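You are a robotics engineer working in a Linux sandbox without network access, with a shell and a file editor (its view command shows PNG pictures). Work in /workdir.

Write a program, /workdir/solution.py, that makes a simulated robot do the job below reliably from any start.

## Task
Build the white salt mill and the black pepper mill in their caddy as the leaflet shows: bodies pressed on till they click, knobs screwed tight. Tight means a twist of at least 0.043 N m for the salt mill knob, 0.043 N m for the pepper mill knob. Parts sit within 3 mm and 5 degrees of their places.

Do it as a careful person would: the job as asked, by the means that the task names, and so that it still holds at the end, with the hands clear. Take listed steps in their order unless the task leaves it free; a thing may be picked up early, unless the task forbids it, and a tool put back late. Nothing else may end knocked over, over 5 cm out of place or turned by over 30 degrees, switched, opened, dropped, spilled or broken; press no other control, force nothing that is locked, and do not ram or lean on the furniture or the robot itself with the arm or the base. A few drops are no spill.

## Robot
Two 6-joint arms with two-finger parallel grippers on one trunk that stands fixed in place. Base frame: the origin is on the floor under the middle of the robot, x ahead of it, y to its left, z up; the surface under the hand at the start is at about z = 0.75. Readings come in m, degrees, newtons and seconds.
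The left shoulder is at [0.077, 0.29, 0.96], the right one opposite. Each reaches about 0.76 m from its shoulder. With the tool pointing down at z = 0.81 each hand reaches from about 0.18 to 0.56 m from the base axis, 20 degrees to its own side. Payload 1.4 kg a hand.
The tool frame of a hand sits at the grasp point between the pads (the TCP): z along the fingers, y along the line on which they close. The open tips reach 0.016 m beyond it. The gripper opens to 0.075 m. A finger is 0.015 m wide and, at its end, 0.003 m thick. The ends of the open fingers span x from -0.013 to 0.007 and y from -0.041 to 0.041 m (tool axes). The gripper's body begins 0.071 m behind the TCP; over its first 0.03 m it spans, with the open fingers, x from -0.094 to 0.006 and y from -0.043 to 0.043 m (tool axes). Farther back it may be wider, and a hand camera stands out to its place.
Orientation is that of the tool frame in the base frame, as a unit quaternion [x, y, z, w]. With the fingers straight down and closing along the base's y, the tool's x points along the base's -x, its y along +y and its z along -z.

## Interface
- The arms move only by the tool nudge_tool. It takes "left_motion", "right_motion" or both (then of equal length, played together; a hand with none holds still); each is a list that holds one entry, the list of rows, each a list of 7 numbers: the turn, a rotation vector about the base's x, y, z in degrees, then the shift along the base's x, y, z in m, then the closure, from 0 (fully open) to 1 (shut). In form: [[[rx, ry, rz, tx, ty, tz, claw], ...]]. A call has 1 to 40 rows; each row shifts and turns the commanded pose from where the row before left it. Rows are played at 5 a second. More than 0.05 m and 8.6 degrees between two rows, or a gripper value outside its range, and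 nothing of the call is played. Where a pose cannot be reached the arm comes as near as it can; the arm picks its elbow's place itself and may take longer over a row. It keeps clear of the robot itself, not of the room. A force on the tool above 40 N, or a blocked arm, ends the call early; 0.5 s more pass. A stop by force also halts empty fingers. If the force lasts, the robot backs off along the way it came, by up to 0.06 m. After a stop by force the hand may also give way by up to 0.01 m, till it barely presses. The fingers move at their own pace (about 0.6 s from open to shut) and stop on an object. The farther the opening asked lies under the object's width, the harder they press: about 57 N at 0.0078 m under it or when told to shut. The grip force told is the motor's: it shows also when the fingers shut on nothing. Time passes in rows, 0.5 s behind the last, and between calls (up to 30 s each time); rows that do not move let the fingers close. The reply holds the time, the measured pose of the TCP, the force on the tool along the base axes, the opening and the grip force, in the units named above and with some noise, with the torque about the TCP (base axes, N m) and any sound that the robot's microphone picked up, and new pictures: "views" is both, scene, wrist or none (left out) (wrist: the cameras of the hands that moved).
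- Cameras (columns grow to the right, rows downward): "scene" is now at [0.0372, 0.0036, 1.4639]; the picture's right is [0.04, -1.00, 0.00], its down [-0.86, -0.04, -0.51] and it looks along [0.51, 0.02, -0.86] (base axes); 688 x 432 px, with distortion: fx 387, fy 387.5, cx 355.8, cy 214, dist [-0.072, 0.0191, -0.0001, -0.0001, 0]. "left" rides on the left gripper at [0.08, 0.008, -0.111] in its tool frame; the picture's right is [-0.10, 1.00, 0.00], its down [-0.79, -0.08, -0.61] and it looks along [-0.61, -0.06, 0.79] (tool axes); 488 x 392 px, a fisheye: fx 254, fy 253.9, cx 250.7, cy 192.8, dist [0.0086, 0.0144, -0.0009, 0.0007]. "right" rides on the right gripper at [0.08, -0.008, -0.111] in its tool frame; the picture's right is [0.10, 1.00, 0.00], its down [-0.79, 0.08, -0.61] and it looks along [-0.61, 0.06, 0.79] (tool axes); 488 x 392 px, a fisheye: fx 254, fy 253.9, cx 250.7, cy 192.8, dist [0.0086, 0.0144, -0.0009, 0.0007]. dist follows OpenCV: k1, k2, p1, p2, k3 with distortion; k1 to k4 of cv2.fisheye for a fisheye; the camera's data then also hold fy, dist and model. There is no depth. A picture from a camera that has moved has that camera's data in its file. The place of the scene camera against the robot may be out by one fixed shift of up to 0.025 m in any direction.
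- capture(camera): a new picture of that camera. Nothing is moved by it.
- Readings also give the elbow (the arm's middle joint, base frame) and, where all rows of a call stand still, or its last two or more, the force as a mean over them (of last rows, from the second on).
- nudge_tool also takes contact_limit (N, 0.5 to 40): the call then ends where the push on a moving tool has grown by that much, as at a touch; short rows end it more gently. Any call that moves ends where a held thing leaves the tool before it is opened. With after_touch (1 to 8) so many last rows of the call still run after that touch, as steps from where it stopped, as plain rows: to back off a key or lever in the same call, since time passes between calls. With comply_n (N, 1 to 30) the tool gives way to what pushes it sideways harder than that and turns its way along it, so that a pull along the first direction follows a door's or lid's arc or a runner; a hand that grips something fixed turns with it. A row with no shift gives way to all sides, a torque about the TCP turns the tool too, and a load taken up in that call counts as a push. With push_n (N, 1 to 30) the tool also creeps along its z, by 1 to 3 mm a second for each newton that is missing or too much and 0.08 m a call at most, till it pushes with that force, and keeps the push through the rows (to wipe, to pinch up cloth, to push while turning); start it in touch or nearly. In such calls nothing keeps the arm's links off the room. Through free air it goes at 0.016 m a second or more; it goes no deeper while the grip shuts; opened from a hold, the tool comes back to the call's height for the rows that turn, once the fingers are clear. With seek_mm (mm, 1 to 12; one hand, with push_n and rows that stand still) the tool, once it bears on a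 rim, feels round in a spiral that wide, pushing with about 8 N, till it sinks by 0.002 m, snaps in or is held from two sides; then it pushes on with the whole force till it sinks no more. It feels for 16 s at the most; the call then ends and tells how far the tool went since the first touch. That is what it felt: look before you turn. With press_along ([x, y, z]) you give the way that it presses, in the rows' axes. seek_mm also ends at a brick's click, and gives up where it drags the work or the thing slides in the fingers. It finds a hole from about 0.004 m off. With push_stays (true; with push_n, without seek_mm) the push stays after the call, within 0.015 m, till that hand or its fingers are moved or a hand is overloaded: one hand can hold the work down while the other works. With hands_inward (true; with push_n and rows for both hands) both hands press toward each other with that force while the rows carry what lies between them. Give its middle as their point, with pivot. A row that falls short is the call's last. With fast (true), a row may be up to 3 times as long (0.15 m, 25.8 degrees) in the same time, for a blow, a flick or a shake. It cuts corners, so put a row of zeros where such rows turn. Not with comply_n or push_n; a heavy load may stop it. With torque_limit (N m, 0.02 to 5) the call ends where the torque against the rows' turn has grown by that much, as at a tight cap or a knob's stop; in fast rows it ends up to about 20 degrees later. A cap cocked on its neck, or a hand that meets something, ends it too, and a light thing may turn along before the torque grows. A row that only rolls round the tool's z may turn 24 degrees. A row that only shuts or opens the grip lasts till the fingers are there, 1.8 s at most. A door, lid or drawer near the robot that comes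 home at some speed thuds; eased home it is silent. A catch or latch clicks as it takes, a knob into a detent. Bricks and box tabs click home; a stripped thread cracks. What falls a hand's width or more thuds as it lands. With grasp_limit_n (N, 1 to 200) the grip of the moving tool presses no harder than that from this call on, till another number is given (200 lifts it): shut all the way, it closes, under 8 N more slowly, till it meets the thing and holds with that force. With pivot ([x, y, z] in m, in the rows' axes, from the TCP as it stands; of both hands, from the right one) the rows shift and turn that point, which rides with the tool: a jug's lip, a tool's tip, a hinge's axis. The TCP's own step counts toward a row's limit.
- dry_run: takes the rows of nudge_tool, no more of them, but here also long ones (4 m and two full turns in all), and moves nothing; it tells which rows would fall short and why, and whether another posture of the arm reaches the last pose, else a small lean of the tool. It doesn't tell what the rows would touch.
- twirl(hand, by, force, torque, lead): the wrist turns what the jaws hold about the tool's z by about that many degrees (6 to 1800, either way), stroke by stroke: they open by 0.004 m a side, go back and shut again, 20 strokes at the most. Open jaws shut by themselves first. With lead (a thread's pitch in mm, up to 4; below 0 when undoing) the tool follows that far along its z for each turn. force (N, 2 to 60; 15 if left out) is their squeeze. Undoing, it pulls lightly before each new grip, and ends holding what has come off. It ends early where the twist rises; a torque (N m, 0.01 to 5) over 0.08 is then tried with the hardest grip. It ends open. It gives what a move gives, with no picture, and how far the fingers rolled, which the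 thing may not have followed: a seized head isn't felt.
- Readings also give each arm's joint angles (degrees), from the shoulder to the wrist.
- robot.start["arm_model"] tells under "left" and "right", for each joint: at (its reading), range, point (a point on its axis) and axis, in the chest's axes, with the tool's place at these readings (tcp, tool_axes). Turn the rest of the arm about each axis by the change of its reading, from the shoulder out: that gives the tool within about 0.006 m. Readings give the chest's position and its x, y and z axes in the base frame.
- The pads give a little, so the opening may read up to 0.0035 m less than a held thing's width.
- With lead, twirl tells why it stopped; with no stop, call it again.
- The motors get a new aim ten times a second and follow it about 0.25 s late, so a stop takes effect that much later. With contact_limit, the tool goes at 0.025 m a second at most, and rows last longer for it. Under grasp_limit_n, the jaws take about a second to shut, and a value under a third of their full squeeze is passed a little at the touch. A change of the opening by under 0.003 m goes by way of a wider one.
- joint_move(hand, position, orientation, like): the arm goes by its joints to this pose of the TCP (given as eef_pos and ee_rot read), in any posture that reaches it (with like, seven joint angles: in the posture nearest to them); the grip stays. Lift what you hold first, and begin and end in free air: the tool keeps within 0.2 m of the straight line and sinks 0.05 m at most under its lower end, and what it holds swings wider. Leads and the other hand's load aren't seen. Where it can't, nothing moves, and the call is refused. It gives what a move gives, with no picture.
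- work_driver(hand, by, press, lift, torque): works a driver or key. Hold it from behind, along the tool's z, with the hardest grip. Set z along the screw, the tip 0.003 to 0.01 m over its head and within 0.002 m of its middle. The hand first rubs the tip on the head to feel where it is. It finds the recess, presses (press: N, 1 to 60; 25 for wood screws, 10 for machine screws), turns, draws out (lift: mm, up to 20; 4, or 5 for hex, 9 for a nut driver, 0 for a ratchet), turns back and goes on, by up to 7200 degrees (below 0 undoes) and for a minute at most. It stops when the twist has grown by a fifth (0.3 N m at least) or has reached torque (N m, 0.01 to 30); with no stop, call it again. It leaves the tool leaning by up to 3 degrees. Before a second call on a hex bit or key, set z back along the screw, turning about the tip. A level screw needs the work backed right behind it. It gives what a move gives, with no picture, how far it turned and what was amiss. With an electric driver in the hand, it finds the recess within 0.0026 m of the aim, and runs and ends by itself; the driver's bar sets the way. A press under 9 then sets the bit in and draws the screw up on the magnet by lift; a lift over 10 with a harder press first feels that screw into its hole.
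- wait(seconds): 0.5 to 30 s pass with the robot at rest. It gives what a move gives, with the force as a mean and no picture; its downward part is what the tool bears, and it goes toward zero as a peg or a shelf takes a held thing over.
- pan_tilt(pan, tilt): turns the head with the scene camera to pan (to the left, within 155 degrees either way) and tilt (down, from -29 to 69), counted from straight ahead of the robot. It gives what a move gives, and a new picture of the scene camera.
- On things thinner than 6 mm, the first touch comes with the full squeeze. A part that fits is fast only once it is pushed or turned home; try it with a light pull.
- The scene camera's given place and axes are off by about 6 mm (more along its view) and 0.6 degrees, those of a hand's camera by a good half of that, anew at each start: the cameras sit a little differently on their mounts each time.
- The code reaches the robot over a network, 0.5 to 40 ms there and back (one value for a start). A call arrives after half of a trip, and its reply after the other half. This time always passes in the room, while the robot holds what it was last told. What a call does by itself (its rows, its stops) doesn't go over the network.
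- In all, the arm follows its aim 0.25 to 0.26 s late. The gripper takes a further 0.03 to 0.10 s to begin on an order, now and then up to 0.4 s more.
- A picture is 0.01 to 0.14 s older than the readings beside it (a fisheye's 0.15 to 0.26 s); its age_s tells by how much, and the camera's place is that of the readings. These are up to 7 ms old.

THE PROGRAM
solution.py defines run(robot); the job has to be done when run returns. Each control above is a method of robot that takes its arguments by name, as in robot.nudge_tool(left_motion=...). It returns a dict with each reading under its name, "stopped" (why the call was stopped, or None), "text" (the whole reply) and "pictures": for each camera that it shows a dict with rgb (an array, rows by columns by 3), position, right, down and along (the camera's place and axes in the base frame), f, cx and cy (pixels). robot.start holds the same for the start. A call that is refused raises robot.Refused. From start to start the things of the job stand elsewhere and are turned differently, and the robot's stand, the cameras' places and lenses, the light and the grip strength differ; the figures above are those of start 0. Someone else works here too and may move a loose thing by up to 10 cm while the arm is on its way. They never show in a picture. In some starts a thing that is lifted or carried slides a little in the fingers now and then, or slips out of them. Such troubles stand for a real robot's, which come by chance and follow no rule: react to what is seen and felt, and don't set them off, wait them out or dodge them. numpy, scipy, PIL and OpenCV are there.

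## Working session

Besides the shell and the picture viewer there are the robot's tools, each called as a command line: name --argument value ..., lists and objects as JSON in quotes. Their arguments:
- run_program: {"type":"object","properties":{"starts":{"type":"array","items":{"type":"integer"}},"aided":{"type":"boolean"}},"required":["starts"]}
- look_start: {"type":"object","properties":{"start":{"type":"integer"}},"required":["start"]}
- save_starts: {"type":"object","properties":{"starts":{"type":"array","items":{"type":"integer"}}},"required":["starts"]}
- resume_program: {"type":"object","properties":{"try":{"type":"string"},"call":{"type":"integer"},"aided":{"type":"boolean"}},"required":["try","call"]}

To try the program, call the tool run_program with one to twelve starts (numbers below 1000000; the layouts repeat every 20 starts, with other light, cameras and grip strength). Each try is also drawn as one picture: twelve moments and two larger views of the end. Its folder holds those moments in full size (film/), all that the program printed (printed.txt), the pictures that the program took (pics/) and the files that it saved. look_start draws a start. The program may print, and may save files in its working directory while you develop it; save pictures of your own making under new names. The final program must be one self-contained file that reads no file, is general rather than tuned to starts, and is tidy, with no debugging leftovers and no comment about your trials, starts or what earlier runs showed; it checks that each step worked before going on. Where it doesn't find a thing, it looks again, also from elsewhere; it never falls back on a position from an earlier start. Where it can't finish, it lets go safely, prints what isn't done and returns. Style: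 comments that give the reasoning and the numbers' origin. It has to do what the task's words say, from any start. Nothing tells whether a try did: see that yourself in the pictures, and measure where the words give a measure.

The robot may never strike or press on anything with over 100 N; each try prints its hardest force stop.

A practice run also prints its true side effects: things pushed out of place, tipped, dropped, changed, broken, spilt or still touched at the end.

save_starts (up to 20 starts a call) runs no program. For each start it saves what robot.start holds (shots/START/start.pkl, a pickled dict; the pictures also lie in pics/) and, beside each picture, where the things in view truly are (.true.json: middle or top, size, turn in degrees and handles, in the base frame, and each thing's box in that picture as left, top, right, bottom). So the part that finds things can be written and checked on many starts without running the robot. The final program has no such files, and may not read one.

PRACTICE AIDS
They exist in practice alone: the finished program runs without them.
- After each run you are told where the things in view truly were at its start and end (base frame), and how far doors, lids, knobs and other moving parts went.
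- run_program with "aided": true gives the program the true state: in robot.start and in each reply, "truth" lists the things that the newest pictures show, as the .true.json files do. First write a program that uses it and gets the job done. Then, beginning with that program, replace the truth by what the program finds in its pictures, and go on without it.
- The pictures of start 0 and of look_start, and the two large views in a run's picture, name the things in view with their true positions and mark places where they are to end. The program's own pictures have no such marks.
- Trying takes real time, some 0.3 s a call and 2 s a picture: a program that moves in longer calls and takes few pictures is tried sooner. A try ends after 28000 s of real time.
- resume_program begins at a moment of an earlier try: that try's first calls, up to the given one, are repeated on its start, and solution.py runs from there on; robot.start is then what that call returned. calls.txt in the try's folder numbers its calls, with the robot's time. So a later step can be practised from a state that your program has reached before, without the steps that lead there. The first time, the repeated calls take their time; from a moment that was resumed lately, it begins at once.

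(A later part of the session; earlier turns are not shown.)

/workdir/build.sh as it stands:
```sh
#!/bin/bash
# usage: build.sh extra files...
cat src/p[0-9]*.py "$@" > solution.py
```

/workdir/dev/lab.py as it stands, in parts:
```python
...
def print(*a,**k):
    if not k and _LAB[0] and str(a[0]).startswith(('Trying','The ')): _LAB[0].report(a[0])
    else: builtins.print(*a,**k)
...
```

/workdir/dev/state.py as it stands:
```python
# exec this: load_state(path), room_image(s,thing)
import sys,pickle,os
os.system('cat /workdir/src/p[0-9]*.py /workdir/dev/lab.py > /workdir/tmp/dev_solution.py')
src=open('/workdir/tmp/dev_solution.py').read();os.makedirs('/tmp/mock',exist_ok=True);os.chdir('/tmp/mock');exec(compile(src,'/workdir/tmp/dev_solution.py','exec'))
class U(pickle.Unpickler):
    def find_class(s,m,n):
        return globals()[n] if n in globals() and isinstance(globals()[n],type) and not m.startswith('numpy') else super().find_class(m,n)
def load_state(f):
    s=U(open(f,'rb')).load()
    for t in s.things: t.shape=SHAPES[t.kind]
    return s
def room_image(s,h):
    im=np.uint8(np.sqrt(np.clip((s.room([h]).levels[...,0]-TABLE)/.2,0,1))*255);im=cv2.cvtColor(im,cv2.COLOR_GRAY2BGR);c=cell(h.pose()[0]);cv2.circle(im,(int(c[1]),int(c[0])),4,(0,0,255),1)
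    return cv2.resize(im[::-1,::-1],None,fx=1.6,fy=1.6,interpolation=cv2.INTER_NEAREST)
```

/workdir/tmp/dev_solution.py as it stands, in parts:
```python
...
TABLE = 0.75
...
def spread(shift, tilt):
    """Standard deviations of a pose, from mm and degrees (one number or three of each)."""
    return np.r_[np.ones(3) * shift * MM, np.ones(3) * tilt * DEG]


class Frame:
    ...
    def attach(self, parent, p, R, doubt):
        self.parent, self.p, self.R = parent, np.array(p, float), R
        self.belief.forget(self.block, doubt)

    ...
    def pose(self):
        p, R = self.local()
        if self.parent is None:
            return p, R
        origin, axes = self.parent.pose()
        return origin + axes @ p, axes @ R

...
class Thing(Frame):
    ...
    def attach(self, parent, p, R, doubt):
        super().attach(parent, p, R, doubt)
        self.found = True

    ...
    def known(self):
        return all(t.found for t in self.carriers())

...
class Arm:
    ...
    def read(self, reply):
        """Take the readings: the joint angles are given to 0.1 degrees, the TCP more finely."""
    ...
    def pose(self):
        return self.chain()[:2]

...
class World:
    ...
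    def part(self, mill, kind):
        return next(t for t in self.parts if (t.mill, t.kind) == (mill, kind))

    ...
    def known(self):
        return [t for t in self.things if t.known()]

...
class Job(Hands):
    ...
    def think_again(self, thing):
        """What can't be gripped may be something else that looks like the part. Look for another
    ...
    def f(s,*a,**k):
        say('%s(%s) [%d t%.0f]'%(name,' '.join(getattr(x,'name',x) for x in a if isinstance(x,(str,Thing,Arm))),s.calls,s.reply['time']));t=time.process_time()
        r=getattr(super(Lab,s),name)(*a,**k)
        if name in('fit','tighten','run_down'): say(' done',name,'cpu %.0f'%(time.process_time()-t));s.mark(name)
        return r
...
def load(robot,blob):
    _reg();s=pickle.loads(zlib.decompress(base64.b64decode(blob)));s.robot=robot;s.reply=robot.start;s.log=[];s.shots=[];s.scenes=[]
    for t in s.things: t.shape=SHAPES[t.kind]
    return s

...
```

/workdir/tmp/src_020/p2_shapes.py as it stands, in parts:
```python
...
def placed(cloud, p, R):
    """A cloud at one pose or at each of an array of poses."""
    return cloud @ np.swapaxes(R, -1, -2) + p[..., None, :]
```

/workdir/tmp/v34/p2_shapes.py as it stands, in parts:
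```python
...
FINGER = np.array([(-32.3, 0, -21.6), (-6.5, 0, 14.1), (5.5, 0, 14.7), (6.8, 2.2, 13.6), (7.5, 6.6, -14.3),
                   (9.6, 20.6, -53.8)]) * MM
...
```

```bash
cd /workdir && cat > dev/exp24.py <<'E'

class Exp(Lab):
  """think_again: once on a planted false spring, once on a true foot; then the feet are fitted"""
  def left_to_do(s): return [x for x in super().left_to_do() if 'look' in x[0] or 'foot' in x[0]]
  def prepare(s):
    super().prepare();t=s.part('pepper','spring');print('spring was',t.pose()[0]*1000)
    t.attach(None,[.6396,-.6668,TABLE],np.eye(3),spread(np.array([3,3,0]),0))
    s.think_again(t);print('spring now',t.pose()[0]*1000,t.found)
    t=s.part('salt','foot');print('foot was',t.pose()[0]*1000)
    s.think_again(t);print('foot now',t.pose()[0]*1000,t.found,[u.name for u in s.things if not u.known()])
E
./build.sh dev/lab.py dev/exp24.py
```

```text
(no output)
```

run_program --starts '[173]' --aided true

```text
start 173: the program ran to its end; ended at 298 s after 122 calls; force stops 0; side effects: none; picture: runs/037_start173/film.png
truly, at the start (base frame, m): mill caddy middle [0.532, 0.145, 0.759], turned -102.0 degrees; salt mill foot middle [0.432, 0.372, 0.759], turned 4.0 degrees; salt grinder shaft middle [0.635, 0.048, 0.819], turned -90.0 degrees; salt grinder ring middle [0.338, 0.244, 0.757], turned 49.0 degrees; mill spring middle [0.593, 0.263, 0.758], turned 106.0 degrees; salt mill head middle [0.659, 0.284, 0.767], turned -3.0 degrees; pepper mill foot middle [0.528, -0.005, 0.759], turned 70.0 degrees; pepper grinder shaft middle [0.635, -0.012, 0.819], turned -90.0 degrees; pepper grinder ring middle [0.529, -0.169, 0.757], turned 36.0 degrees; mill spring middle [0.525, -0.335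, 0.758], turned 147.0 degrees; pepper mill head middle [0.66, 0.164, 0.767], turned 120.0 degrees; salt mill body middle [0.345, 0.12, 0.794], turned -121.0 degrees; salt mill knob middle [0.427, 0.034, 0.758], turned 88.0 degrees; pepper mill body middle [0.607, -0.188, 0.794], turned -51.0 degrees; pepper mill knob middle [0.419, -0.082, 0.758], turned -71.0 degrees; shaft holder middle [0.635, 0.018, 0.756], turned -90.0 degrees
truly, at the end (base frame, m): mill caddy middle [0.532, 0.145, 0.759], turned -102.0 degrees; salt mill foot middle [0.544, 0.187, 0.77], turned -25.0 degrees; salt grinder shaft middle [0.635, 0.048, 0.819], turned -90.0 degrees; salt grinder ring middle [0.338, 0.244, 0.757], turned 49.0 degrees; mill spring middle [0.593, 0.263, 0.758], turned 106.0 degrees; salt mill head middle [0.659, 0.284, 0.767], turned -3.0 degrees; pepper mill foot middle [0.526, 0.103, 0.77], turned 56.0 degrees; pepper grinder shaft middle [0.635, -0.012, 0.819], turned -90.0 degrees; pepper grinder ring middle [0.529, -0.169, 0.757], turned 36.0 degrees; mill spring middle [0.525, -0.335, 0.758], turned 147.0 degrees; pepper mill head middle [0.66, 0.164, 0.767], turned 120.0 degrees; salt mill body middle [0.345, 0.12, 0.794], turned -121.0 degrees; salt mill knob middle [0.427, 0.034, 0.758], turned 88.0 degrees; pepper mill body middle [0.607, -0.188, 0.794], turned -51.0 degrees; pepper mill knob middle [0.419, -0.082, 0.758], turned -71.0 degrees
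spring was [ 527.8 -333.2  750. ]
spring now [ 526.9 -332.7  750. ] True
foot was [430.8 377.7 750. ]
foot now [430.8 377.7 750. ] True []
SETBACK 98 Trying to fit the pepper foot: the pepper foot doesn't go in.
Both mills are built, and their knobs are tight.
```

```bash
cd /workdir && grep -n "" runs/037_start173/log.txt | grep -v "MOVED salt spring" | sed -n '/fit(pepper foot)/,$p' | cut -c1-210 | head -130
```

```text
99:fit(pepper foot) [37 t98]
100:seek(caddy pepper foot) [37 t98]
101:fetch(pepper foot) [37 t98]
102:take(left pepper foot) [37 t98]
103:surround left pepper foot lean 20 yaw -60 [37]
104:rest(right) [37 t98]
105:rest(right) [37 t98]
106: look 38 l [-0.6 -0.4 -0.4] [-0.   0.1 -0. ] lag0.4 w73.9 cpu0.2 pfo:84 | pepper foot err [1.4 4.  0.5] tilt 0/0.0
107: look 39 l [-0.1 -1.2  0.1] [-0.1 -0.  -0.1] lag0.5 w73.9 cpu0.2 pfo:77 | pepper foot err [1.3 4.  0.5] tilt 0/0.0
108:  steer 4 [-1.6  1.3 -2.1] [ 0.3  0.4 -0.7]
109: look 45 l [-0.8 -0.7 -0.4] [-0.   0.1 -0.1] lag0.3 w50.8 cpu0.2 pfo:83 | pepper foot err [ 1.3  2.6 -1.3] tilt 0/0.9 inhand [-5.4 -2.6 10.5]
110:carry(left) [45 t112]
111:rest(right) [45 t112]
112: look 46 l [ 0.4 -0.1 -0.8] [-0.1  0.1  0. ] lag-0.0 w50.8 cpu0.2 pfo:80 | pepper foot err [ 0.7  2.6 -1.7] tilt 1/0.2 inhand [-6.  -1.8 10.3]
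113:enter(left) [46 t115]
114: look 47 l [ 0.5  1.  -0.2] [0.  0.  0.1] lag0.1 w50.8 cpu0.2 pfo:81 | pepper foot err [ 1.3  2.5 -1.9] tilt 1/0.3 inhand [-5.8 -2.3  9.9]
115:  steer 4 [0.  0.9 0.4] [-0.7 -0.5 -2.9]
116:nod(left) [51 t121]
117: look 52 l [-0.1 -0.7  0.1] [-0.1  0.  -0.1] lag0.3 w50.8 cpu0.2 pfo:75 | pepper foot err [ 0.5  1.9 -1.3] tilt 1/0.5 inhand [-5.4 -1.2 10.3]
118:feel(left) [52 t122]
119: look 53 l [-0.5  0.2 -0.7] [0.1 0.1 0. ] lag0.6 w50.8 cpu0.2 pfo:74 | pepper foot err [ 1.   2.3 -1.4] tilt 2/0.8 inhand [-5.5 -2.  10.2]
120:feel(left) [53 t126]
121: look 54 l [ 0.2 -0.1  0.2] [ 0.  -0.1  0. ] lag0.4 w50.8 cpu0.2 pfo:69 | pepper foot err [ 0.4  2.7 -1.6] tilt 2/0.3 inhand [-6.1 -1.5 10.1]
122:feel(left) [54 t131]
123: look 55 l [0.3 0.2 0. ] [-0.1 -0.   0.1] lag0.3 w50.8 cpu0.2 pfo:71 | pepper foot err [ 1.   2.7 -1.4] tilt 1/0.2 inhand [-5.8 -2.1 10.2]
124:nod(left) [55 t135]
125: look 56 l [ 0.1  0.1 -0.3] [-0.  0.  0.] lag0.3 w50.8 cpu0.2 pfo:75 | pepper foot err [ 0.2  3.1 -1. ] tilt 1/0.9 inhand [-6.3 -1.5 10.8]
126:  steer 2 [ 0.3 -0.2  0.8] [-0.4  0.1  3.1]
127:nod(left) [58 t139]
128: look 59 l [ 0.  -0.1  0.4] [ 0. -0. -0.] lag0.2 w50.8 cpu0.2 pfo:73 | pepper foot err [ 0.6  2.7 -1.3] tilt 2/0.9 inhand [-5.8 -1.8 10.4]
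129:feel(left) [59 t140]
130: look 60 l [-0.5  0.6 -0.6] [0.1 0.1 0. ] lag0.2 w50.8 cpu0.2 pfo:77 | pepper foot err [ 0.8  2.6 -1. ] tilt 2/0.8 inhand [-5.6 -1.9 10.5]
131:feel(left) [60 t145]
132: look 61 l [ 0.2 -0.7  0.4] [-0.1 -0.1 -0.1] lag-0.0 w50.8 cpu0.2 pfo:74 | pepper foot err [ 0.3  3.1 -0.9] tilt 1/0.4 inhand [-6.1 -1.6 10.8]
133:feel(left) [61 t149]
134: look 62 l [ 0.   0.4 -0.6] [0. 0. 0.] lag0.3 w50.8 cpu0.2 pfo:73 | pepper foot err [ 0.2  2.8 -1.5] tilt 1/0.0 inhand [-6.1 -1.3 10.2]
135:nod(left) [62 t153]
136: look 63 l [ 0.  -0.3  0.1] [-0. -0. -0.] lag0.3 w50.8 cpu0.1 pfo:76 | pepper foot err [ 0.5  3.1 -1.1] tilt 1/0.9 inhand [-6.2 -1.8 10.6]
137:  steer 1 [ 0.1 -0.1  0.4] [-0.9 -0.6 -0.2]
138:nod(left) [64 t156]
139: look 65 l [ 0.  -0.   0.6] [ 0. -0.  0.] lag0.0 w50.8 cpu0.3 pfo:66 | pepper foot err [ 0.4  2.8 -1.3] tilt 1/0.5 inhand [-6.  -1.6 10.3]
140:feel(left) [65 t158]
141: look 66 l [-0.6 -0.2 -1. ] [ 0.1  0.1 -0.1] lag0.3 w50.8 cpu0.2 pfo:70 | pepper foot err [ 0.1  2.5 -1.4] tilt 2/0.6 inhand [-5.9 -1.1 10.1]
142:feel(left) [66 t162]
143: look 67 l [ 0.1 -0.3  0. ] [-0. -0. -0.] lag0.2 w50.8 cpu0.2 pfo:67 | pepper foot err [ 0.4  2.7 -1.4] tilt 1/0.2 inhand [-5.9 -1.5 10.1]
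144:feel(left) [67 t166]
145: look 68 l [ 0.1  0.4 -0.3] [0.  0.  0.1] lag0.9 w50.8 cpu0.2 pfo:70 | pepper foot err [ 0.7  2.3 -1.5] tilt 1/0.3 inhand [-5.5 -1.7  9.9]
146:nod(left) [68 t170]
147: look 69 l [ 0.2 -0.3  0.9] [-0.  -0.1 -0. ] lag0.1 w50.8 cpu0.2 pfo:79 | pepper foot err [ 0.6  3.  -0.9] tilt 1/1.0 inhand [-5.9 -1.7 10.7]
148:  steer 2 [ 0.3 -0.6  0.8] [ 0.5 -0.3 -1.3]
149:nod(left) [71 t174]
150: look 72 l [ 0.1 -0.6  0.5] [-0.  -0.  -0.1] lag0.1 w50.8 cpu0.1 pfo:77 | pepper foot err [ 0.4  2.9 -1.2] tilt 2/1.0 inhand [-6.  -1.5 10.3]
151:feel(left) [72 t176]
152: look 73 l [ 0.5  1.6 -0.3] [0.1 0.  0.2] lag0.6 w50.8 cpu0.2 pfo:78 | pepper foot err [ 0.4  2.5 -1.1] tilt 1/0.7 inhand [-5.6 -1.5 10.4]
153:feel(left) [73 t180]
154: look 74 l [-0.1  0.1 -0.2] [ 0.  0. -0.] lag0.8 w50.8 cpu0.2 pfo:76 | pepper foot err [ 0.9  2.4 -1.1] tilt 1/0.6 inhand [-5.4 -1.9 10.2]
155:feel(left) [74 t184]
156: look 75 l [ 0.2 -0.1  0.1] [-0.1 -0.   0. ] lag0.1 w50.8 cpu0.2 pfo:74 | pepper foot err [ 0.7  2.6 -1.1] tilt 1/0.1 inhand [-5.6 -1.7 10.3]
157:nod(left) [75 t188]
158: look 76 l [-0.4 -0.1 -0.4] [ 0.   0.1 -0. ] lag0.0 w50.8 cpu0.1 pfo:79 | pepper foot err [ 0.5  2.6 -1. ] tilt 1/1.1 inhand [-5.6 -1.6 10.5]
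159:  steer 1 [0.5 0.2 0.6] [-0.6 -0.7 -0.1]
160:nod(left) [77 t191]
161: look 78 l [ 0.  -0.9  0.7] [-0.  -0.1 -0.1] lag-0.0 w50.7 cpu0.3 pfo:66 | pepper foot err [ 1.1  2.8 -1.3] tilt 1/0.4 inhand [-5.7 -2.2 10.2]
162:feel(left) [78 t193]
163: look 79 l [-0.2  1.  -1. ] [0.1 0.1 0.1] lag0.5 w50.7 cpu0.2 pfo:69 | pepper foot err [ 0.6  2.7 -1.2] tilt 2/0.5 inhand [-5.8 -1.8 10.3]
164:feel(left) [79 t197]
165: look 80 l [-0.2 -0.4  0.1] [-0.   0.  -0.1] lag0.4 w50.7 cpu0.2 pfo:69 | pepper foot err [ 0.4  2.7 -0.9] tilt 2/0.6 inhand [-5.7 -1.5 10.6]
166:feel(left) [80 t201]
167: look 81 l [ 0.4  0.3 -0. ] [-0. -0.  0.] lag0.0 w50.7 cpu0.2 pfo:69 | pepper foot err [ 0.4  2.5 -1.3] tilt 2/0.3 inhand [-5.7 -1.5 10.1]
168:nod(left) [81 t206]
169: look 82 l [-0.  0. -0.] [0. 0. 0.] lag0.3 w50.7 cpu0.1 pfo:70 | pepper foot err [ 1.   2.7 -0.9] tilt 1/1.0 inhand [-5.5 -2.1 10.4]
170:  steer 2 [ 0.2 -0.1 -0.1] [-1.1 -0.7 -1. ]
171:nod(left) [84 t209]
172: look 85 l [ 0.3 -0.2  0.5] [-0.  -0.1 -0. ] lag0.2 w50.7 cpu0.2 pfo:67 | pepper foot err [ 1.   2.9 -1.2] tilt 1/0.9 inhand [-5.8 -2.1 10.4]
173:feel(left) [85 t211]
174: look 86 l [-0.4  0.2 -0.8] [0.  0.1 0. ] lag0.8 w50.7 cpu0.3 pfo:64 | pepper foot err [ 0.1  3.  -1.2] tilt 2/0.8 inhand [-6.2 -1.3 10.4]
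175:feel(left) [86 t215]
176: look 87 l [0.1 0.2 0.1] [ 0. -0.  0.] lag0.1 w50.7 cpu0.2 pfo:62 | pepper foot err [ 0.2  2.7 -1.4] tilt 2/0.5 inhand [-5.9 -1.3 10. ]
177:feel(left) [87 t220]
178: look 88 l [-0.1 -0.3 -0. ] [-0.  0. -0.] lag0.1 w50.7 cpu0.2 pfo:66 | pepper foot err [ 0.2  3.2 -1.4] tilt 2/0.5 inhand [-6.4 -1.5 10.2]
179:nod(left) [88 t224]
180: look 89 l [-0.3 -0.5 -0.1] [-0.   0.1 -0. ] lag0.5 w50.7 cpu0.1 pfo:70 | pepper foot err [ 1.1  3.4 -1.4] tilt 2/0.7 inhand [-6.3 -2.5 10.2]
181:  steer 4 [-0.6 -0.4 -1.8] [ 1.5 -0.7 -1.4]
182:nod(left) [93 t230]
183: look 94 l [ 0.4 -0.2  0.6] [-0.1 -0.1 -0. ] lag0.1 w50.7 cpu0.2 pfo:74 | pepper foot err [ 0.9  3.5 -0.8] tilt 3/1.7 inhand [-6.3 -2.2 10.7]
184:feel(left) [94 t231]
185: look 95 l [ 0.5  1.8 -0.3] [0.1 0.  0.2] lag0.1 w50.7 cpu0.2 pfo:73 | pepper foot err [ 0.2  3.1 -1. ] tilt 2/0.2 inhand [-6.2 -1.5 10.6]
186:feel(left) [95 t236]
187: look 96 l [-0.2 -0.1  0.2] [-0.  0.  0.] lag0.4 w50.7 cpu0.2 pfo:72 | pepper foot err [ 0.7  3.1 -0.8] tilt 2/0.8 inhand [-5.9 -2.  10.7]
188:feel(left) [96 t240]
189: look 97 l [ 0.2  0.4 -0.1] [ 0. -0.  0.] lag0.3 w50.7 cpu0.2 pfo:74 | pepper foot err [ 0.8  2.2 -1. ] tilt 2/0.4 inhand [-5.2 -1.7 10.2]
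190:nod(left) [97 t244]
191: look 98 l [-0.1 -0.3 -0.4] [-0.   0.  -0.1] lag0.2 w50.7 cpu0.1 pfo:71 | pepper foot err [ 0.6  3.6 -1.1] tilt 1/0.5 inhand [-6.5 -2.  10.6]
192:SETBACK 98 Trying to fit the pepper foot: the pepper foot doesn't go in.
193:withdraw() [98 t246]
194: look 100 l [0.5 0.4 1.2] [-0.1 -0.2  0.1] lag1.2 w50.7 cpu0.2 pfo:71 | pepper foot err [ 0.6  3.9 -0.3] tilt 1/0.8 inhand [-6.6 -2.2 11.4]
195:rest(left) [100 t251]
196:overview() [101 t255]
197:  audit ['caddy', 'holder', 'salt ring', 'pepper ring', 'salt spring', 'pepper spring', 'salt body', 'pepper body', 'salt head', 'pepper head', 'salt knob', 'pepper knob'] missing []
198:fit(pepper foot) [102 t256]
199:put_down(left) [102 t256]
200:carry(left) [102 t256]
201:rest(right) [102 t256]
202: look 103 l [-0.9  2.3 -2.3] [ 0.3 -0.  -0. ] lag0.4 w50.7 cpu0.2 pfo:74 | pepper foot err [ 0.4  1.7 -1.1] tilt 1/0.2 inhand [-4.6 -1.5  9.9]
203: look 104 l [-0.8 -0.4  0.2] [-0.1 -0.  -0.2] lag0.1 w50.7 cpu0.2 pfo:78 | pepper foot err [ 0.6  1.4 -1.3] tilt 1/0.1 inhand [-4.4 -1.4  9.6]
204: look 105 l [-0.1  0.3  0. ] [ 0. -0.  0.] lag0.1 w50.7 cpu0.1 pfo:77 | pepper foot err [ 0.4  1.3 -1.4] tilt 1/0.2 inhand [-4.5 -1.3  9.5]
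205:let_go(left) [105 t264]
206: look 107 l [ 0.1 -0.4 -0.3] [-0.1 -0.   0. ] lag0.2 w70.4 cpu0.2 pfo:89 | pepper foot err [ 0.4  1.3 -1.5] tilt 0/0.0
207:seek(caddy pepper foot) [107 t268]
208:fetch(pepper foot) [107 t268]
209:take(left pepper foot) [107 t268]
210:surround left pepper foot lean 5 yaw -52 [107]
211:rest(right) [107 t268]
212:rest(right) [107 t268]
213: look 108 l [0.9 0.3 0.3] [-0.1 -0.   0.2] lag0.5 w73.5 cpu0.1 pfo:82 | pepper foot err [ 0.4  1.4 -1.5] tilt 0/0.0
214: look 109 l [-0.2  0.1  0.1] [ 0.   0.  -0.1] lag0.4 w73.5 cpu0.1 pfo:86 | pepper foot err [ 0.4  1.4 -1.5] tilt 0/0.0
215:  steer 1 [-0.5  0.7 -0.1] [0.4 0.3 0.2]
216: look 112 l [ 0.2 -0.5  0. ] [-0.  -0.2 -0. ] lag0.3 w50.2 cpu0.1 pfo:83 | pepper foot err [ 1.3  1.4 -1.2] tilt 0/0.5 inhand [-1.1 -1.9 12.9]
217:carry(left) [112 t278]
218:rest(right) [112 t278]
219: look 113 l [-0.6 -0.2  0.1] [-0.   0.1 -0.1] lag0.1 w50.2 cpu0.2 pfo:84 | pepper foot err [ 0.7  2.8 -1.8] tilt 1/0.6 inhand [-3.3 -1.4 12.5]
220:enter(left) [113 t282]
221: look 114 l [-0.1 -0.3 -0.2] [-0.2  0.1  0.1] lag0.5 w50.2 cpu0.1 pfo:83 | pepper foot err [ 0.5  3.  -1.2] tilt 1/1.0 inhand [-3.4 -1.4 12.9]
222:  steer 2 [ 0.2  0.2 -0.1] [-0.1 -0.5  0.7]
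223:nod(left) [116 t286]
224: look 117 l [ 0.3 -0.2  0.7] [-0.  -0.1  0. ] lag0.0 w50.2 cpu0.1 pfo:79 | pepper foot err [ 1.2  3.2 -1. ] tilt 1/0.2 inhand [-3.4 -2.1 13.1]
225:leave(left) [117 t287]
226:let_go(left) [117 t287]
227:   MOVED pepper foot 117 118 [526. 103. 774.] [526. 103. 770.] tilt 1 0
228: look 119 l [-0.1  0.6  0.4] [ 0.  0. -0.] lag0.2 w62.1 cpu0.2 pfo:81 | pepper foot err [ 1.3  3.5 -0.3] tilt 0/0.0
```

```bash
cd /workdir && export OMP_NUM_THREADS=1 && python3 - <<'E'
import pickle,numpy as np
np.set_printoptions(precision=1,suppress=True,linewidth=200)
S=pickle.load(open('runs/037_start173/shots.pkl','rb'))
for sh in S:
    if sh['call']>=24:
        t=sh['truth'];f=t['pepper foot'];c=t['caddy']
        p,R=sh['things']['caddy']
        pf,Rf=sh['things']['pepper foot']
        print(sh['call'],sh['held'],'foot true',np.array(f['centre'])*1000,'tilt',f['tilt'],'bel',pf*1000+[0,0,9.5],'caddy true',np.array(c['centre'])*1000,c['yaw'],'bel',p*1000+[0,0,9],'%.1f'%np.degrees(np.arctan2(R[1,0],R[0,0])),'sup %.2f'%sh['sup'].get('caddy',0))
E
```

```text
24 None foot true [528.  -5. 759.] tilt 0 bel [529.   -1.3 759.5] caddy true [532. 145. 759.] -102.0 bel [531.8 149.3 759. ] -101.7 sup 0.82
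25 None foot true [528.  -5. 759.] tilt 0 bel [529.3  -1.1 759.5] caddy true [532. 145. 759.] -102.0 bel [532.1 149.5 759. ] -101.7 sup 0.68
26 None foot true [528.  -5. 759.] tilt 0 bel [529.5  -0.9 759.5] caddy true [532. 145. 759.] -102.0 bel [532.3 149.7 759. ] -101.7 sup 0.66
29 salt foot foot true [528.  -5. 759.] tilt 0 bel [529.6  -0.9 759.5] caddy true [532. 145. 759.] -102.0 bel [532.4 149.8 759. ] -101.7 sup 0.66
30 salt foot foot true [528.  -5. 759.] tilt 0 bel [529.5  -0.9 759.5] caddy true [532. 145. 759.] -102.0 bel [532.3 149.8 759. ] -101.7 sup 0.85
31 salt foot foot true [528.  -5. 759.] tilt 0 bel [529.5  -0.9 759.5] caddy true [532. 145. 759.] -102.0 bel [532.3 149.8 759. ] -101.7 sup 0.87
35 salt foot foot true [528.  -5. 759.] tilt 0 bel [529.4  -0.9 759.5] caddy true [532. 145. 759.] -102.0 bel [532.2 149.8 759. ] -101.7 sup 0.84
37 None foot true [528.  -5. 759.] tilt 0 bel [529.4  -0.9 759.5] caddy true [532. 145. 759.] -102.0 bel [532.3 150.1 759. ] -101.7 sup 0.83
38 None foot true [528.  -5. 759.] tilt 0 bel [529.4  -1.  759.5] caddy true [532. 145. 759.] -102.0 bel [532.3 149.7 759. ] -101.7 sup 0.78
39 None foot true [528.  -5. 759.] tilt 0 bel [529.3  -1.  759.5] caddy true [532. 145. 759.] -102.0 bel [532.2 149.5 759. ] -101.7 sup 0.85
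45 pepper foot foot true [527.  -6. 797.] tilt 0 bel [528.4  -3.5 795.7] caddy true [532. 145. 759.] -102.0 bel [532.2 149.5 759. ] -101.7 sup 0.90
46 pepper foot foot true [527. 106. 804.] tilt 1 bel [527.7 108.6 802.3] caddy true [532. 145. 759.] -102.0 bel [532.  149.4 759. ] -101.7 sup 0.79
47 pepper foot foot true [528. 106. 788.] tilt 1 bel [529.3 108.5 786.1] caddy true [532. 145. 759.] -102.0 bel [531.9 149.4 759. ] -101.7 sup 0.81
52 pepper foot foot true [526. 105. 777.] tilt 1 bel [526.5 106.8 775.7] caddy true [532. 145. 759.] -102.0 bel [531.8 149.4 759. ] -101.7 sup 0.83
53 pepper foot foot true [524. 105. 777.] tilt 2 bel [524.9 107.4 775.6] caddy true [532. 145. 759.] -102.0 bel [531.5 149.6 759. ] -101.7 sup 0.85
54 pepper foot foot true [526. 104. 777.] tilt 2 bel [526.3 106.7 775.4] caddy true [532. 145. 759.] -102.0 bel [531.7 149.7 759. ] -101.7 sup 0.86
55 pepper foot foot true [527. 104. 777.] tilt 1 bel [528.1 106.7 775.6] caddy true [532. 145. 759.] -102.0 bel [531.4 149.4 759. ] -101.8 sup 0.84
56 pepper foot foot true [530. 103. 784.] tilt 1 bel [530.4 106.  783. ] caddy true [532. 145. 759.] -102.0 bel [531.5 149.6 759. ] -101.8 sup 0.82
59 pepper foot foot true [525. 104. 777.] tilt 2 bel [525.4 106.7 775.7] caddy true [532. 145. 759.] -102.0 bel [531.5 149.6 759. ] -101.7 sup 0.86
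60 pepper foot foot true [523. 105. 777.] tilt 2 bel [523.6 107.7 776. ] caddy true [532. 145. 759.] -102.0 bel [531.4 149.4 759. ] -101.7 sup 0.86
61 pepper foot foot true [524. 103. 777.] tilt 1 bel [524.2 106.1 776.1] caddy true [532. 145. 759.] -102.0 bel [531.5 149.7 759. ] -101.7 sup 0.87
62 pepper foot foot true [527. 104. 777.] tilt 1 bel [527.2 106.8 775.5] caddy true [532. 145. 759.] -102.0 bel [531.3 149.5 759. ] -101.7 sup 0.83
63 pepper foot foot true [529. 103. 784.] tilt 1 bel [529.7 106.1 782.9] caddy true [532. 145. 759.] -102.0 bel [531.5 149.6 759. ] -101.7 sup 0.83
65 pepper foot foot true [526. 103. 777.] tilt 1 bel [526.4 105.7 775.7] caddy true [532. 145. 759.] -102.0 bel [531.5 149.6 759. ] -101.7 sup 0.86
66 pepper foot foot true [526. 104. 777.] tilt 2 bel [526.  106.6 775.6] caddy true [532. 145. 759.] -102.0 bel [531.4 149.8 759. ] -101.7 sup 0.86
67 pepper foot foot true [526. 102. 777.] tilt 1 bel [526.4 104.7 775.6] caddy true [532. 145. 759.] -102.0 bel [531.4 149.7 759. ] -101.7 sup 0.84
68 pepper foot foot true [527. 103. 777.] tilt 1 bel [527.7 105.4 775.5] caddy true [532. 145. 759.] -102.0 bel [531.3 149.4 759. ] -101.7 sup 0.83
69 pepper foot foot true [531. 101. 787.] tilt 1 bel [531.7 103.9 786.1] caddy true [532. 145. 759.] -102.0 bel [531.5 149.5 759. ] -101.7 sup 0.82
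72 pepper foot foot true [525. 105. 777.] tilt 2 bel [525.3 108.  775.8] caddy true [532. 145. 759.] -102.0 bel [531.5 149.6 759. ] -101.7 sup 0.82
73 pepper foot foot true [524. 106. 777.] tilt 1 bel [524.3 108.5 775.9] caddy true [532. 145. 759.] -102.0 bel [531.4 149.1 759. ] -101.7 sup 0.85
74 pepper foot foot true [524. 105. 777.] tilt 1 bel [524.8 107.4 775.9] caddy true [532. 145. 759.] -102.0 bel [531.5 149.5 759. ] -101.7 sup 0.84
75 pepper foot foot true [526. 105. 777.] tilt 1 bel [526.7 107.6 775.9] caddy true [532. 145. 759.] -102.0 bel [531.5 149.6 759. ] -101.7 sup 0.86
76 pepper foot foot true [529. 104. 786.] tilt 1 bel [529.7 106.5 785. ] caddy true [532. 145. 759.] -102.0 bel [531.5 149.6 759. ] -101.7 sup 0.82
78 pepper foot foot true [525. 104. 777.] tilt 1 bel [526.1 106.8 775.7] caddy true [532. 145. 759.] -102.0 bel [531.5 149.6 759. ] -101.7 sup 0.86
79 pepper foot foot true [525. 105. 777.] tilt 2 bel [525.5 107.8 775.8] caddy true [532. 145. 759.] -102.0 bel [531.3 149.4 759. ] -101.7 sup 0.85
80 pepper foot foot true [524. 104. 777.] tilt 2 bel [524.3 106.7 776.1] caddy true [532. 145. 759.] -102.0 bel [531.5 149.7 759. ] -101.6 sup 0.86
81 pepper foot foot true [527. 105. 777.] tilt 2 bel [527.5 107.5 775.7] caddy true [532. 145. 759.] -102.0 bel [531.4 149.4 759. ] -101.7 sup 0.84
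82 pepper foot foot true [529. 104. 784.] tilt 1 bel [530.2 106.7 783.1] caddy true [532. 145. 759.] -102.0 bel [531.5 149.5 759. ] -101.7 sup 0.83
85 pepper foot foot true [526. 101. 777.] tilt 1 bel [527.  103.8 775.9] caddy true [532. 145. 759.] -102.0 bel [531.5 149.6 759. ] -101.7 sup 0.83
86 pepper foot foot true [526. 102. 777.] tilt 2 bel [525.9 105.1 775.8] caddy true [532. 145. 759.] -102.0 bel [531.4 149.6 759. ] -101.7 sup 0.84
87 pepper foot foot true [526. 102. 777.] tilt 2 bel [526.2 104.7 775.6] caddy true [532. 145. 759.] -102.0 bel [531.5 149.5 759. ] -101.7 sup 0.85
88 pepper foot foot true [527. 101. 777.] tilt 2 bel [527.2 104.3 775.6] caddy true [532. 145. 759.] -102.0 bel [531.5 149.7 759. ] -101.7 sup 0.86
89 pepper foot foot true [528. 100. 783.] tilt 2 bel [529.2 103.5 781.6] caddy true [532. 145. 759.] -102.0 bel [531.6 149.7 759. ] -101.7 sup 0.84
94 pepper foot foot true [524. 105. 777.] tilt 3 bel [524.9 108.8 776.2] caddy true [532. 145. 759.] -102.0 bel [531.5 149.7 759. ] -101.7 sup 0.84
95 pepper foot foot true [525. 107. 777.] tilt 2 bel [525.1 110.1 776. ] caddy true [532. 145. 759.] -102.0 bel [531.4 149.3 759. ] -101.7 sup 0.86
96 pepper foot foot true [522. 106. 777.] tilt 2 bel [522.6 109.1 776.2] caddy true [532. 145. 759.] -102.0 bel [531.6 149.6 759. ] -101.7 sup 0.88
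97 pepper foot foot true [524. 108. 777.] tilt 2 bel [524.8 110.3 776. ] caddy true [532. 145. 759.] -102.0 bel [531.4 149.4 759. ] -101.7 sup 0.86
98 pepper foot foot true [527. 106. 785.] tilt 1 bel [527.6 109.5 783.9] caddy true [532. 145. 759.] -102.0 bel [531.5 149.7 759. ] -101.7 sup 0.84
100 pepper foot foot true [527. 106. 935.] tilt 1 bel [527.7 109.9 934.7] caddy true [532. 145. 759.] -102.0 bel [531.5 149.7 759. ] -101.7 sup 0.82
103 pepper foot foot true [298.  -1. 803.] tilt 1 bel [298.5   0.7 801.9] caddy true [532. 145. 759.] -102.0 bel [531.5 149.7 759. ] -101.7 sup 0.76
104 pepper foot foot true [299.  -2. 766.] tilt 1 bel [299.6  -0.6 764.7] caddy true [532. 145. 759.] -102.0 bel [531.5 149.7 759. ] -101.7 sup 0.69
105 pepper foot foot true [300.  -2. 760.] tilt 1 bel [300.5  -0.7 758.6] caddy true [532. 145. 759.] -102.0 bel [531.5 149.7 759. ] -101.7 sup 0.72
107 None foot true [300.  -2. 760.] tilt 0 bel [300.4  -0.7 758.5] caddy true [532. 145. 759.] -102.0 bel [531.7 149.5 759. ] -101.6 sup 0.70
108 None foot true [300.  -2. 760.] tilt 0 bel [300.4  -0.6 758.5] caddy true [532. 145. 759.] -102.0 bel [531.9 149.4 759. ] -101.6 sup 0.73
109 None foot true [300.  -2. 760.] tilt 0 bel [300.4  -0.6 758.5] caddy true [532. 145. 759.] -102.0 bel [531.9 149.4 759. ] -101.6 sup 0.69
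112 pepper foot foot true [300.  -3. 795.] tilt 0 bel [301.3  -1.7 793.8] caddy true [532. 145. 759.] -102.0 bel [531.9 149.4 759. ] -101.6 sup 0.68
113 pepper foot foot true [529. 102. 806.] tilt 1 bel [529.8 104.7 804.2] caddy true [532. 145. 759.] -102.0 bel [531.9 149.4 759. ] -101.6 sup 0.83
114 pepper foot foot true [523. 105. 777.] tilt 1 bel [523.4 108.  775.8] caddy true [532. 145. 759.] -102.0 bel [531.9 149.4 759. ] -101.6 sup 0.89
117 pepper foot foot true [526. 103. 774.] tilt 1 bel [527.2 106.2 773. ] caddy true [532. 145. 759.] -102.0 bel [531.9 149.4 759. ] -101.6 sup 0.90
119 None foot true [526. 103. 770.] tilt 0 bel [527.3 106.5 769.7] caddy true [532. 145. 759.] -102.0 bel [532.1 149.3 759. ] -101.6 sup 0.86
121 None foot true [526. 103. 770.] tilt 0 bel [527.5 106.4 769.6] caddy true [532. 145. 759.] -102.0 bel [532.3 149.2 759. ] -101.6 sup 0.85
```

```bash
cd /workdir && cat src/p7_plan.py | sed -n 1,120p; grep -n "class Fingers" -A28 src/p*.py; grep -n "PAD\b" src/p[1-4]*.py | head; grep -n "PARTS = " -B8 -A14 src/p*.py
```

```text
# ---------------------------------------------------------------- keeping clear

REST = np.array([0.2, 0.33, 1.0])  # the left hand's resting place, out of the head's view


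class Room:
    """A height map of all that stands on the table, swollen by several margins."""

    MARGINS = np.array([0, 4, 8, 14, 22, 32]) * MM

    def __init__(self, clutter, things, pieces=()):
        # A thin rod counts as thicker, so that it can't slip between the hand's points.
        pieces, tops = [*pieces, *(X for thing in things for X in thing.pieces(0.006))], np.zeros_like(clutter)
        for X in sorted(pieces, key=lambda X: X[:, 2].max()):
            fill(tops, cell(X), X[:, 2].max())
        self.levels = np.dstack([cv2.dilate(np.maximum(tops, clutter), disc(round(m / CELL))) for m in self.MARGINS])

    def clearance(self, X):
        """The least gap of each set of points (the last axis but one) to any thing."""
        cells = cell(X)
        above = (X[..., 2:].astype(np.float32) - self.levels[cells[..., 0], cells[..., 1]]).min(axis=-2)
        return np.minimum(above, self.MARGINS).max(axis=-1)


def robot_gap(arm, X):
    """The gap of sets of points to the trunk and to the other hand at its resting place."""
    x, y = X[..., 0], X[..., 1] * arm.side
    return np.minimum(np.hypot(x, y) - 0.13, np.hypot(x - REST[0] + 0.02, y + REST[1]) - 0.12).min(axis=-1)


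def link_cloud(points):
    """Points under the wrist and the forearm, which are about 0.09 m thick."""
    middles = np.vstack([np.linspace(points[2], points[3], 6), points[4:5]])
    return (middles[:, None] + 0.045 * np.vstack([OUTWARD[::16] * 0.8 - UP * 0.6, -UP])).reshape(-1, 3)


def route(arm, goal, room, insist=False):
    """Postures from here to the goal posture, by way of one or two raised ones, spaced by how
    near they pass to anything. If no way is clear: None, or with insist the clearest one."""
    cloud = hand_cloud(round(max(arm.opening, 0.075 * (1 - arm.closure)), 3))
    if arm.held:
        cloud = np.vstack([cloud, placed(arm.held.shape.cloud, *arm.held.local())])

    def survey(postures):
        chains = [arm.chain(q) for q in postures]
        X = np.array([np.vstack([placed(cloud, p, R), link_cloud(points)]) for p, R, points, _ in chains])
        return X, np.min([room.clearance(X), robot_gap(arm, X), X[..., 2].min(axis=1) - TABLE], axis=0)

    def leg(a, b):
        span = np.abs(b - a) @ [0.5, 0.45, 0.35, 0.25, 0.18, 0.12]
        gaps = survey(np.linspace(a, b, int(span / 0.025) + 2))[1]
        return span * (1 + 12 * np.mean((1 - gaps / 0.032) ** 2)) + 100 * (gaps.min() < least)

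    def raised(q):
        """Postures above q with the same pitch of the hand, as far as the wrist allows."""
        tucks = np.array([(25, -25), (5, -5), (0, -25), (-15, 20)]) * DEG
        choices = [q[1:3] + share * (tuck - q[1:3]) for tuck in tucks for share in (0.3, 0.6, 1)]
        choices += [q[1:3] + np.array(step) * DEG for step in ((-7, 0), (-15, 0), (-8, -12), (-18, -18), (-28, 0))]
        out = np.array([[q[0], a, b, min(q[1:4].sum() - a - b, -9 * DEG), *q[4:]] for a, b in choices])
        return [q, *out[arm.leeway(out) > 2 * DEG]]

    start = arm.posture()
    least = min(0.008, survey([start, goal])[1].min() - MM)
    ups, downs = ([(leg(end, q), q) for q in raised(end)] for end in (start, goal))
    ways = sorted((c + d + np.abs(b - a) @ [0.5, 0.45, 0.35, 0.25, 0.18, 0.12], i, j)
                  for i, (c, a) in enumerate(ups) for j, (d, b) in enumerate(downs))
    best, corners = np.inf if insist else 100, None
    for bound, i, j in ways:
        if bound >= best:
            break
        cost = ups[i][0] + downs[j][0] + leg(ups[i][1], downs[j][1])
        if cost < best:
            best, corners = 0.95 * cost, [start, ups[i][1], downs[j][1], goal]
    if corners is None:
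        return None
    # The arm trails its rows and so cuts corners by about half a row: rows are short where it
    # is tight, and toward the end, so that the arm comes to rest without swinging.
    fine = np.vstack([np.linspace(a, b, int(np.abs(b - a).max() / DEG) + 2) for a, b in zip(corners, corners[1:])])
    X, gaps = survey(fine)
    steps = np.linalg.norm(np.diff(X[:, :len(cloud)], axis=0), axis=2).max(axis=1)
    to_go = np.cumsum(steps[::-1])[::-1]
    pace = np.minimum(np.clip(1.5 * gaps[1:], 0.012, 0.05), 0.012 + 0.5 * to_go)
    clock = np.r_[0, np.cumsum(np.maximum(steps / pace, np.abs(np.diff(fine, axis=0)).max(axis=1) / (7 * DEG)) + 1e-9)]
    ticks = np.linspace(0, clock[-1], int(clock[-1]) + 2)[1:]
    return np.stack([np.interp(ticks, clock, joint) for joint in fine.T], axis=1)


# ---------------------------------------------------------------- choosing a grip

YAWS = np.arange(48) * 7.5 * DEG
SPINS = np.array([rz(a) for a in YAWS])
LEANS = np.arange(-35, 61, 5) * DEG
ANY_LEAN = np.arange(-145, 146, 5) * DEG  # for fallen parts
# The turns at which the fingers grip a lying part from above and below.
CROSSWISE = np.abs(np.sin(YAWS)) > 0.85
PAD = np.array([0, 0, 0.008])  # the middle of the pads' square ends, in the tool frame


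def grip_on(kind, lean, deeper=0.0):
    """A part's pose in the tool frame when the fingers lean so to its axis, with their lowest
    corner at the part's grip height."""
    height = PARTS[kind].grip - deeper + 0.0065 * np.cos(lean) + 0.0068 * abs(np.sin(lean))
    axes = attitude(0, lean).T
    return PAD - height * axes[:, 2], axes


def grip_on_fallen(kind, lean, deeper):
    """As grip_on, but the fingers' corners also keep 3.5 mm off the table when the part lies on
    its top or on its side. They still pass its axis by 4 mm."""
    p, axes = grip_on(kind, lean, deeper)
    c, s = abs(np.cos(lean)), abs(np.sin(lean))
    over = (PAD - p) @ axes[:, 2] + 0.0065 * c + 0.0068 * s + 0.0035 - SHAPES[kind].height
    past = 0.0065 * s + 0.0068 * c - max(PARTS[kind].width / 2 - 0.0035, 0.004)
    return p + axes @ [max(past, 0) * np.sign(lean) * (s > 0.5), 0, max(over, 0) * (abs(lean) > 90 * DEG)], axes


def tool_at(grip, p, R):
    """The tool's pose that gives a gripped part this pose (or these poses)."""
    axes = R @ grip[1].T
src/p2_shapes.py:147:class Fingers:
src/p2_shapes.py-148-    """The edges of both fingers in the tool frame."""
src/p2_shapes.py-149-
src/p2_shapes.py-150-    def __init__(self, opening):
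src/p2_shapes.py-151-        rows = []
src/p2_shapes.py-152-        for side in (-1, 1):
src/p2_shapes.py-153-            corners = finger_points(FINGER, opening, side)
src/p2_shapes.py-154-            rows += [line(a, b, unit(a + b - 2 * corners.mean(axis=0))) for a, b in zip(corners, corners[1:])]
src/p2_shapes.py-155-        self.rows = np.vstack(rows)
src/p2_shapes.py-156-
src/p2_shapes.py-157-    def edges(self, eye):
src/p2_shapes.py-158-        return self.rows
src/p2_shapes.py-159-
src/p2_shapes.py-160-
src/p2_shapes.py-161-def box(x0, x1, y0, y1, z0, z1, gap):
src/p2_shapes.py-162-    """Points about gap apart on the faces of a box given in mm."""
src/p2_shapes.py-163-    X = np.stack(np.meshgrid(*(np.linspace(a, b, int((b - a) / gap) + 2)
src/p2_shapes.py-164-                               for a, b in ((x0, x1), (y0, y1), (z0, z1)))), axis=-1).reshape(-1, 3)
src/p2_shapes.py-165-    return X[((X == X.min(axis=0)) | (X == X.max(axis=0))).any(axis=1)] * MM
src/p2_shapes.py-166-
src/p2_shapes.py-167-
src/p2_shapes.py-168-BALL = unit(box(-1, 1, -1, 1, -1, 1, 1))
src/p2_shapes.py-169-
src/p2_shapes.py-170-
src/p2_shapes.py-171-def hand_pieces(opening):
src/p2_shapes.py-172-    """The hand as convex sets of points in the tool frame: fingers, body, motor and camera."""
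src/p2_shapes.py-173-    slices = [box(np.interp(-z, (-15, 74), (-7, -70)), 8, 0, np.interp(-z, (-15, 14, 54, 74), (3, 7, 21, 23)), z, z, 11)
src/p2_shapes.py-174-              for z in (15, 9, 2, -6, -14, -24, -34, -44, -54, -64, -74)]
src/p2_shapes.py-175-    fingers = [finger_points(np.vstack(pair), opening, side) for pair in zip(slices, slices[1:]) for side in (-1, 1)]
src/p2_shapes.py-122-    "caddy": Slab((168, 83.6, 17.8), 1.8, [(-43, 4), (43, 4)], 27.7, 7.4),
src/p2_shapes.py-123-    "holder": Slab((110, 48, 11.1)),
src/p2_shapes.py-124-}
src/p2_shapes.py-125-
src/p2_shapes.py-126-# For each part, in the leaflet's order, in mm: the height of its lower end over the foot's when
src/p2_shapes.py-127-# it is home, and when it is first lined up (all from the ring on pass the shaft's tip); the
src/p2_shapes.py-128-# height of the fingertips on it; and its width there. Then the grip's force in N.
src/p2_shapes.py-129-Part = namedtuple("Part", "seat high grip width force")
src/p2_shapes.py:130:PARTS = {kind: Part(*np.array(sizes[:4]) * MM, sizes[4]) for kind, sizes in {
src/p2_shapes.py-131-    "foot": (0, 35, 8, 52, 30), "shaft": (4.6, 45, 58, 5, 60), "ring": (15.5, 152, 6.5, 37, 30),
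src/p2_shapes.py-132-    "spring": (28.6, 154, 5, 12.5, 15), "body": (12, 152, 66, 46, 50), "head": (94.3, 158, 10.5, 48, 40),
src/p2_shapes.py-133-    "knob": (128.5, 158, 4.5, 19.5, 25)}.items()}
src/p2_shapes.py-134-TIP = PARTS["shaft"].seat + SHAPES["shaft"].height
src/p2_shapes.py-135-
src/p2_shapes.py-136-# A finger's outline as its own camera sees it, from the back edge round the tip to the outer
src/p2_shapes.py-137-# edge: tool x, distance outward from the pad, tool z, in mm.
src/p2_shapes.py-138-FINGER = np.array([(-32.3, 0, -21.6), (-6.5, 0, 14.1), (5.5, 0, 14.7), (6.8, 2.2, 13.6), (7.5, 6.6, -14.3),
src/p2_shapes.py-139-                   (9.6, 20.6, -53.8)]) * MM
src/p2_shapes.py-140-FINGER_ROOT = np.array([(-60, 0, -62), (10, 0, -66), (10, 23, -64), (10, 23, -72), (-60, 23, -72)]) * MM
src/p2_shapes.py-141-
src/p2_shapes.py-142-
src/p2_shapes.py-143-def finger_points(outline, opening, side):
src/p2_shapes.py-144-    return (outline + [0, opening / 2, 0]) * [1, side, 1]
```

```bash
cd /workdir && cat dev/mont2.py; ls runs/037_start173/pics | head -80 | tr '\n' ' '; cat dev/gripz.py
```

```text
import sys,cv2,numpy as np,glob
run,sc,c=sys.argv[1],float(sys.argv[2]),int(sys.argv[3]);ims=[]
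for n in sys.argv[4:]:
    f=glob.glob(f'/workdir/runs/{run}*/pics/{int(n):03d}_*.png')[0];im=cv2.resize(cv2.imread(f),(int(488*sc),int(392*sc)),interpolation=cv2.INTER_CUBIC);cv2.putText(im,n,(5,25),0,.8,(0,255,255),2);ims.append(im)
ims+=[ims[0]*0]*(-len(ims)%c)
cv2.imwrite('/workdir/tmp/a.png',np.vstack([np.hstack(ims[i:i+c]) for i in range(0,len(ims),c)]))
000_left.json 000_left.png 000_right.json 000_right.png 000_scene.json 000_scene.png 003_scene.json 003_scene.png 004_left.json 004_left.png 006_left.json 006_left.png 007_left.json 007_left.png 009_left.json 009_left.png 012_right.json 012_right.png 013_right.json 013_right.png 015_right.json 015_right.png 016_right.json 016_right.png 018_scene.json 018_scene.png 019_right.json 019_right.png 020_scene.json 020_scene.png 021_right.json 021_right.png 022_right.json 022_right.png 023_right.json 023_right.png 025_right.json 025_right.png 028_left.json 028_left.png 029_left.json 029_left.png 031_left.json 031_left.png 032_left.json 032_left.png 034_left.json 034_left.png 035_left.json 035_left.png 039_left.json 039_left.png 041_left.json 041_left.png 042_left.json 042_left.png 047_left.json 047_left.png 050_left.json 050_left.png 051_left.json 051_left.png 053_left.json 053_left.png 060_left.json 060_left.png 061_left.json 061_left.png 063_left.json 063_left.png 068_left.json 068_left.png 070_left.json 070_left.png 071_left.json 071_left.png 073_left.json 073_left.png 074_left.json 074_left.png exec(open('/workdir/dev/lib.py').read())
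from collections import defaultdict
D=defaultdict(list)
for f in sorted(glob.glob(f'/workdir/runs/{sys.argv[1]}*/log.txt')):
    S=Shots(f.split('/')[-2]);last=None
    C=sorted(S)
    for i,c in enumerate(C):
        sh=S[c]
        if sh['held'] and sh['held']!=last and i+1<len(C) and S[C[i+1]]['held']:
            sh=S[C[i+1]];p,R=sh['things'][sh['held']];o,A=sh['tool'];k=sh['held'].split()[1]
            z=((placed(FINGER,o,A)-p)@R[:,2]).min()
            lean=np.degrees(np.arctan2((A.T@R[:,2])[0],-(A.T@R[:,2])[2]))
            D[k].append('%s:%.1f(%d)'%(f.split('start')[1][1:3],(z-PARTS[k].grip)*1000,round(lean/5)*5))
        last=sh['held']
for k,v in D.items(): print(k,' '.join(v))
```

```bash
cd /workdir && python3 dev/mont2.py 037 1.3 2 51 53 60 63 && export OMP_NUM_THREADS=1 && python3 - <<'E'
exec(open('/workdir/dev/state.py').read())
S=pickle.load(open('/workdir/runs/037_start173/shots.pkl','rb'))
for sh in S:
    if sh['held'] and sh['call'] in (29,30,31,35,45,46,47,52,53,65,112,113,114,117):
        p,R=sh['things'][sh['held']];o,A=sh['tool']
        X=placed(FINGER,o,A)
        print(sh['call'],sh['held'],((X-p)@R[:,2])*1000, 'z',X[:,2].min()*1000,'opening',sh['opening'])
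E
sed -n 118,123p src/p2_shapes.py; grep -n '"foot"' src/p2_shapes.py
```

```text
29 salt foot [46.8  9.   7.4  8.3 36.1 75.3] z 792.0470781105554 opening 0.0508
30 salt foot [46.9  9.   7.3  8.3 36.1 75.2] z 804.2986692618127 opening 0.0508
31 salt foot [46.8  9.   7.3  8.3 36.  75.2] z 782.8532870366944 opening 0.0508
35 salt foot [46.8  9.   7.3  8.3 36.  75.2] z 769.0916664069277 opening 0.0508
45 pepper foot [49.8  7.7  3.3  3.9 30.1 66.8] z 789.4024288252704 opening 0.0508
46 pepper foot [49.8  7.7  3.3  3.9 30.1 66.8] z 796.0764729280739 opening 0.0508
47 pepper foot [49.7  7.6  3.2  3.8 30.  66.7] z 779.7616112908291 opening 0.0508
52 pepper foot [49.7  7.6  3.2  3.8 30.  66.6] z 769.2915110522456 opening 0.0508
53 pepper foot [49.7  7.5  3.1  3.7 29.9 66.5] z 769.2915759067741 opening 0.0508
65 pepper foot [49.6  7.4  2.9  3.5 29.5 66.1] z 769.0080143377614 opening 0.0508
112 pepper foot [47.4  9.9  8.4  9.4 37.2 76.4] z 792.6645512271858 opening 0.0502
113 pepper foot [47.4  9.9  8.4  9.4 37.2 76.4] z 803.0652100472084 opening 0.0502
114 pepper foot [47.3  9.8  8.3  9.3 37.1 76.3] z 774.6125536301616 opening 0.0502
117 pepper foot [47.3  9.7  8.2  9.3 37.  76.3] z 771.7105131045837 opening 0.0502
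    "body": Turned([[(26, 0), (26, 10), (25, 18), (22.65, 27), (21.1, 36), (20.2, 50), (21, 63), (23.1, 76),
                     (23.1, 88)]], [(26, 0), (23.1, 88)], [(14.65, 88)], [(14.65, 0)]),
    "shaft": Turned([[(3.6, 0), (3.6, 10)], [(11.2, 10.1), (6.6, 23.8)], [(2.95, 23.8), (2.95, 122)],
                     [(2.3, 122), (2.3, 133.7)]], [(11.2, 10.1), (6.6, 23.8), (2.3, 133.7)]),
    "caddy": Slab((168, 83.6, 17.8), 1.8, [(-43, 4), (43, 4)], 27.7, 7.4),
    "holder": Slab((110, 48, 11.1)),
109:    "foot": Turned([[(26.1, 1), (26.1, 11.9)], [(19, 11.9), (19, 16.3), (18, 19)]],
131:    "foot": (0, 35, 8, 52, 30), "shaft": (4.6, 45, 58, 5, 60), "ring": (15.5, 152, 6.5, 37, 30),
```

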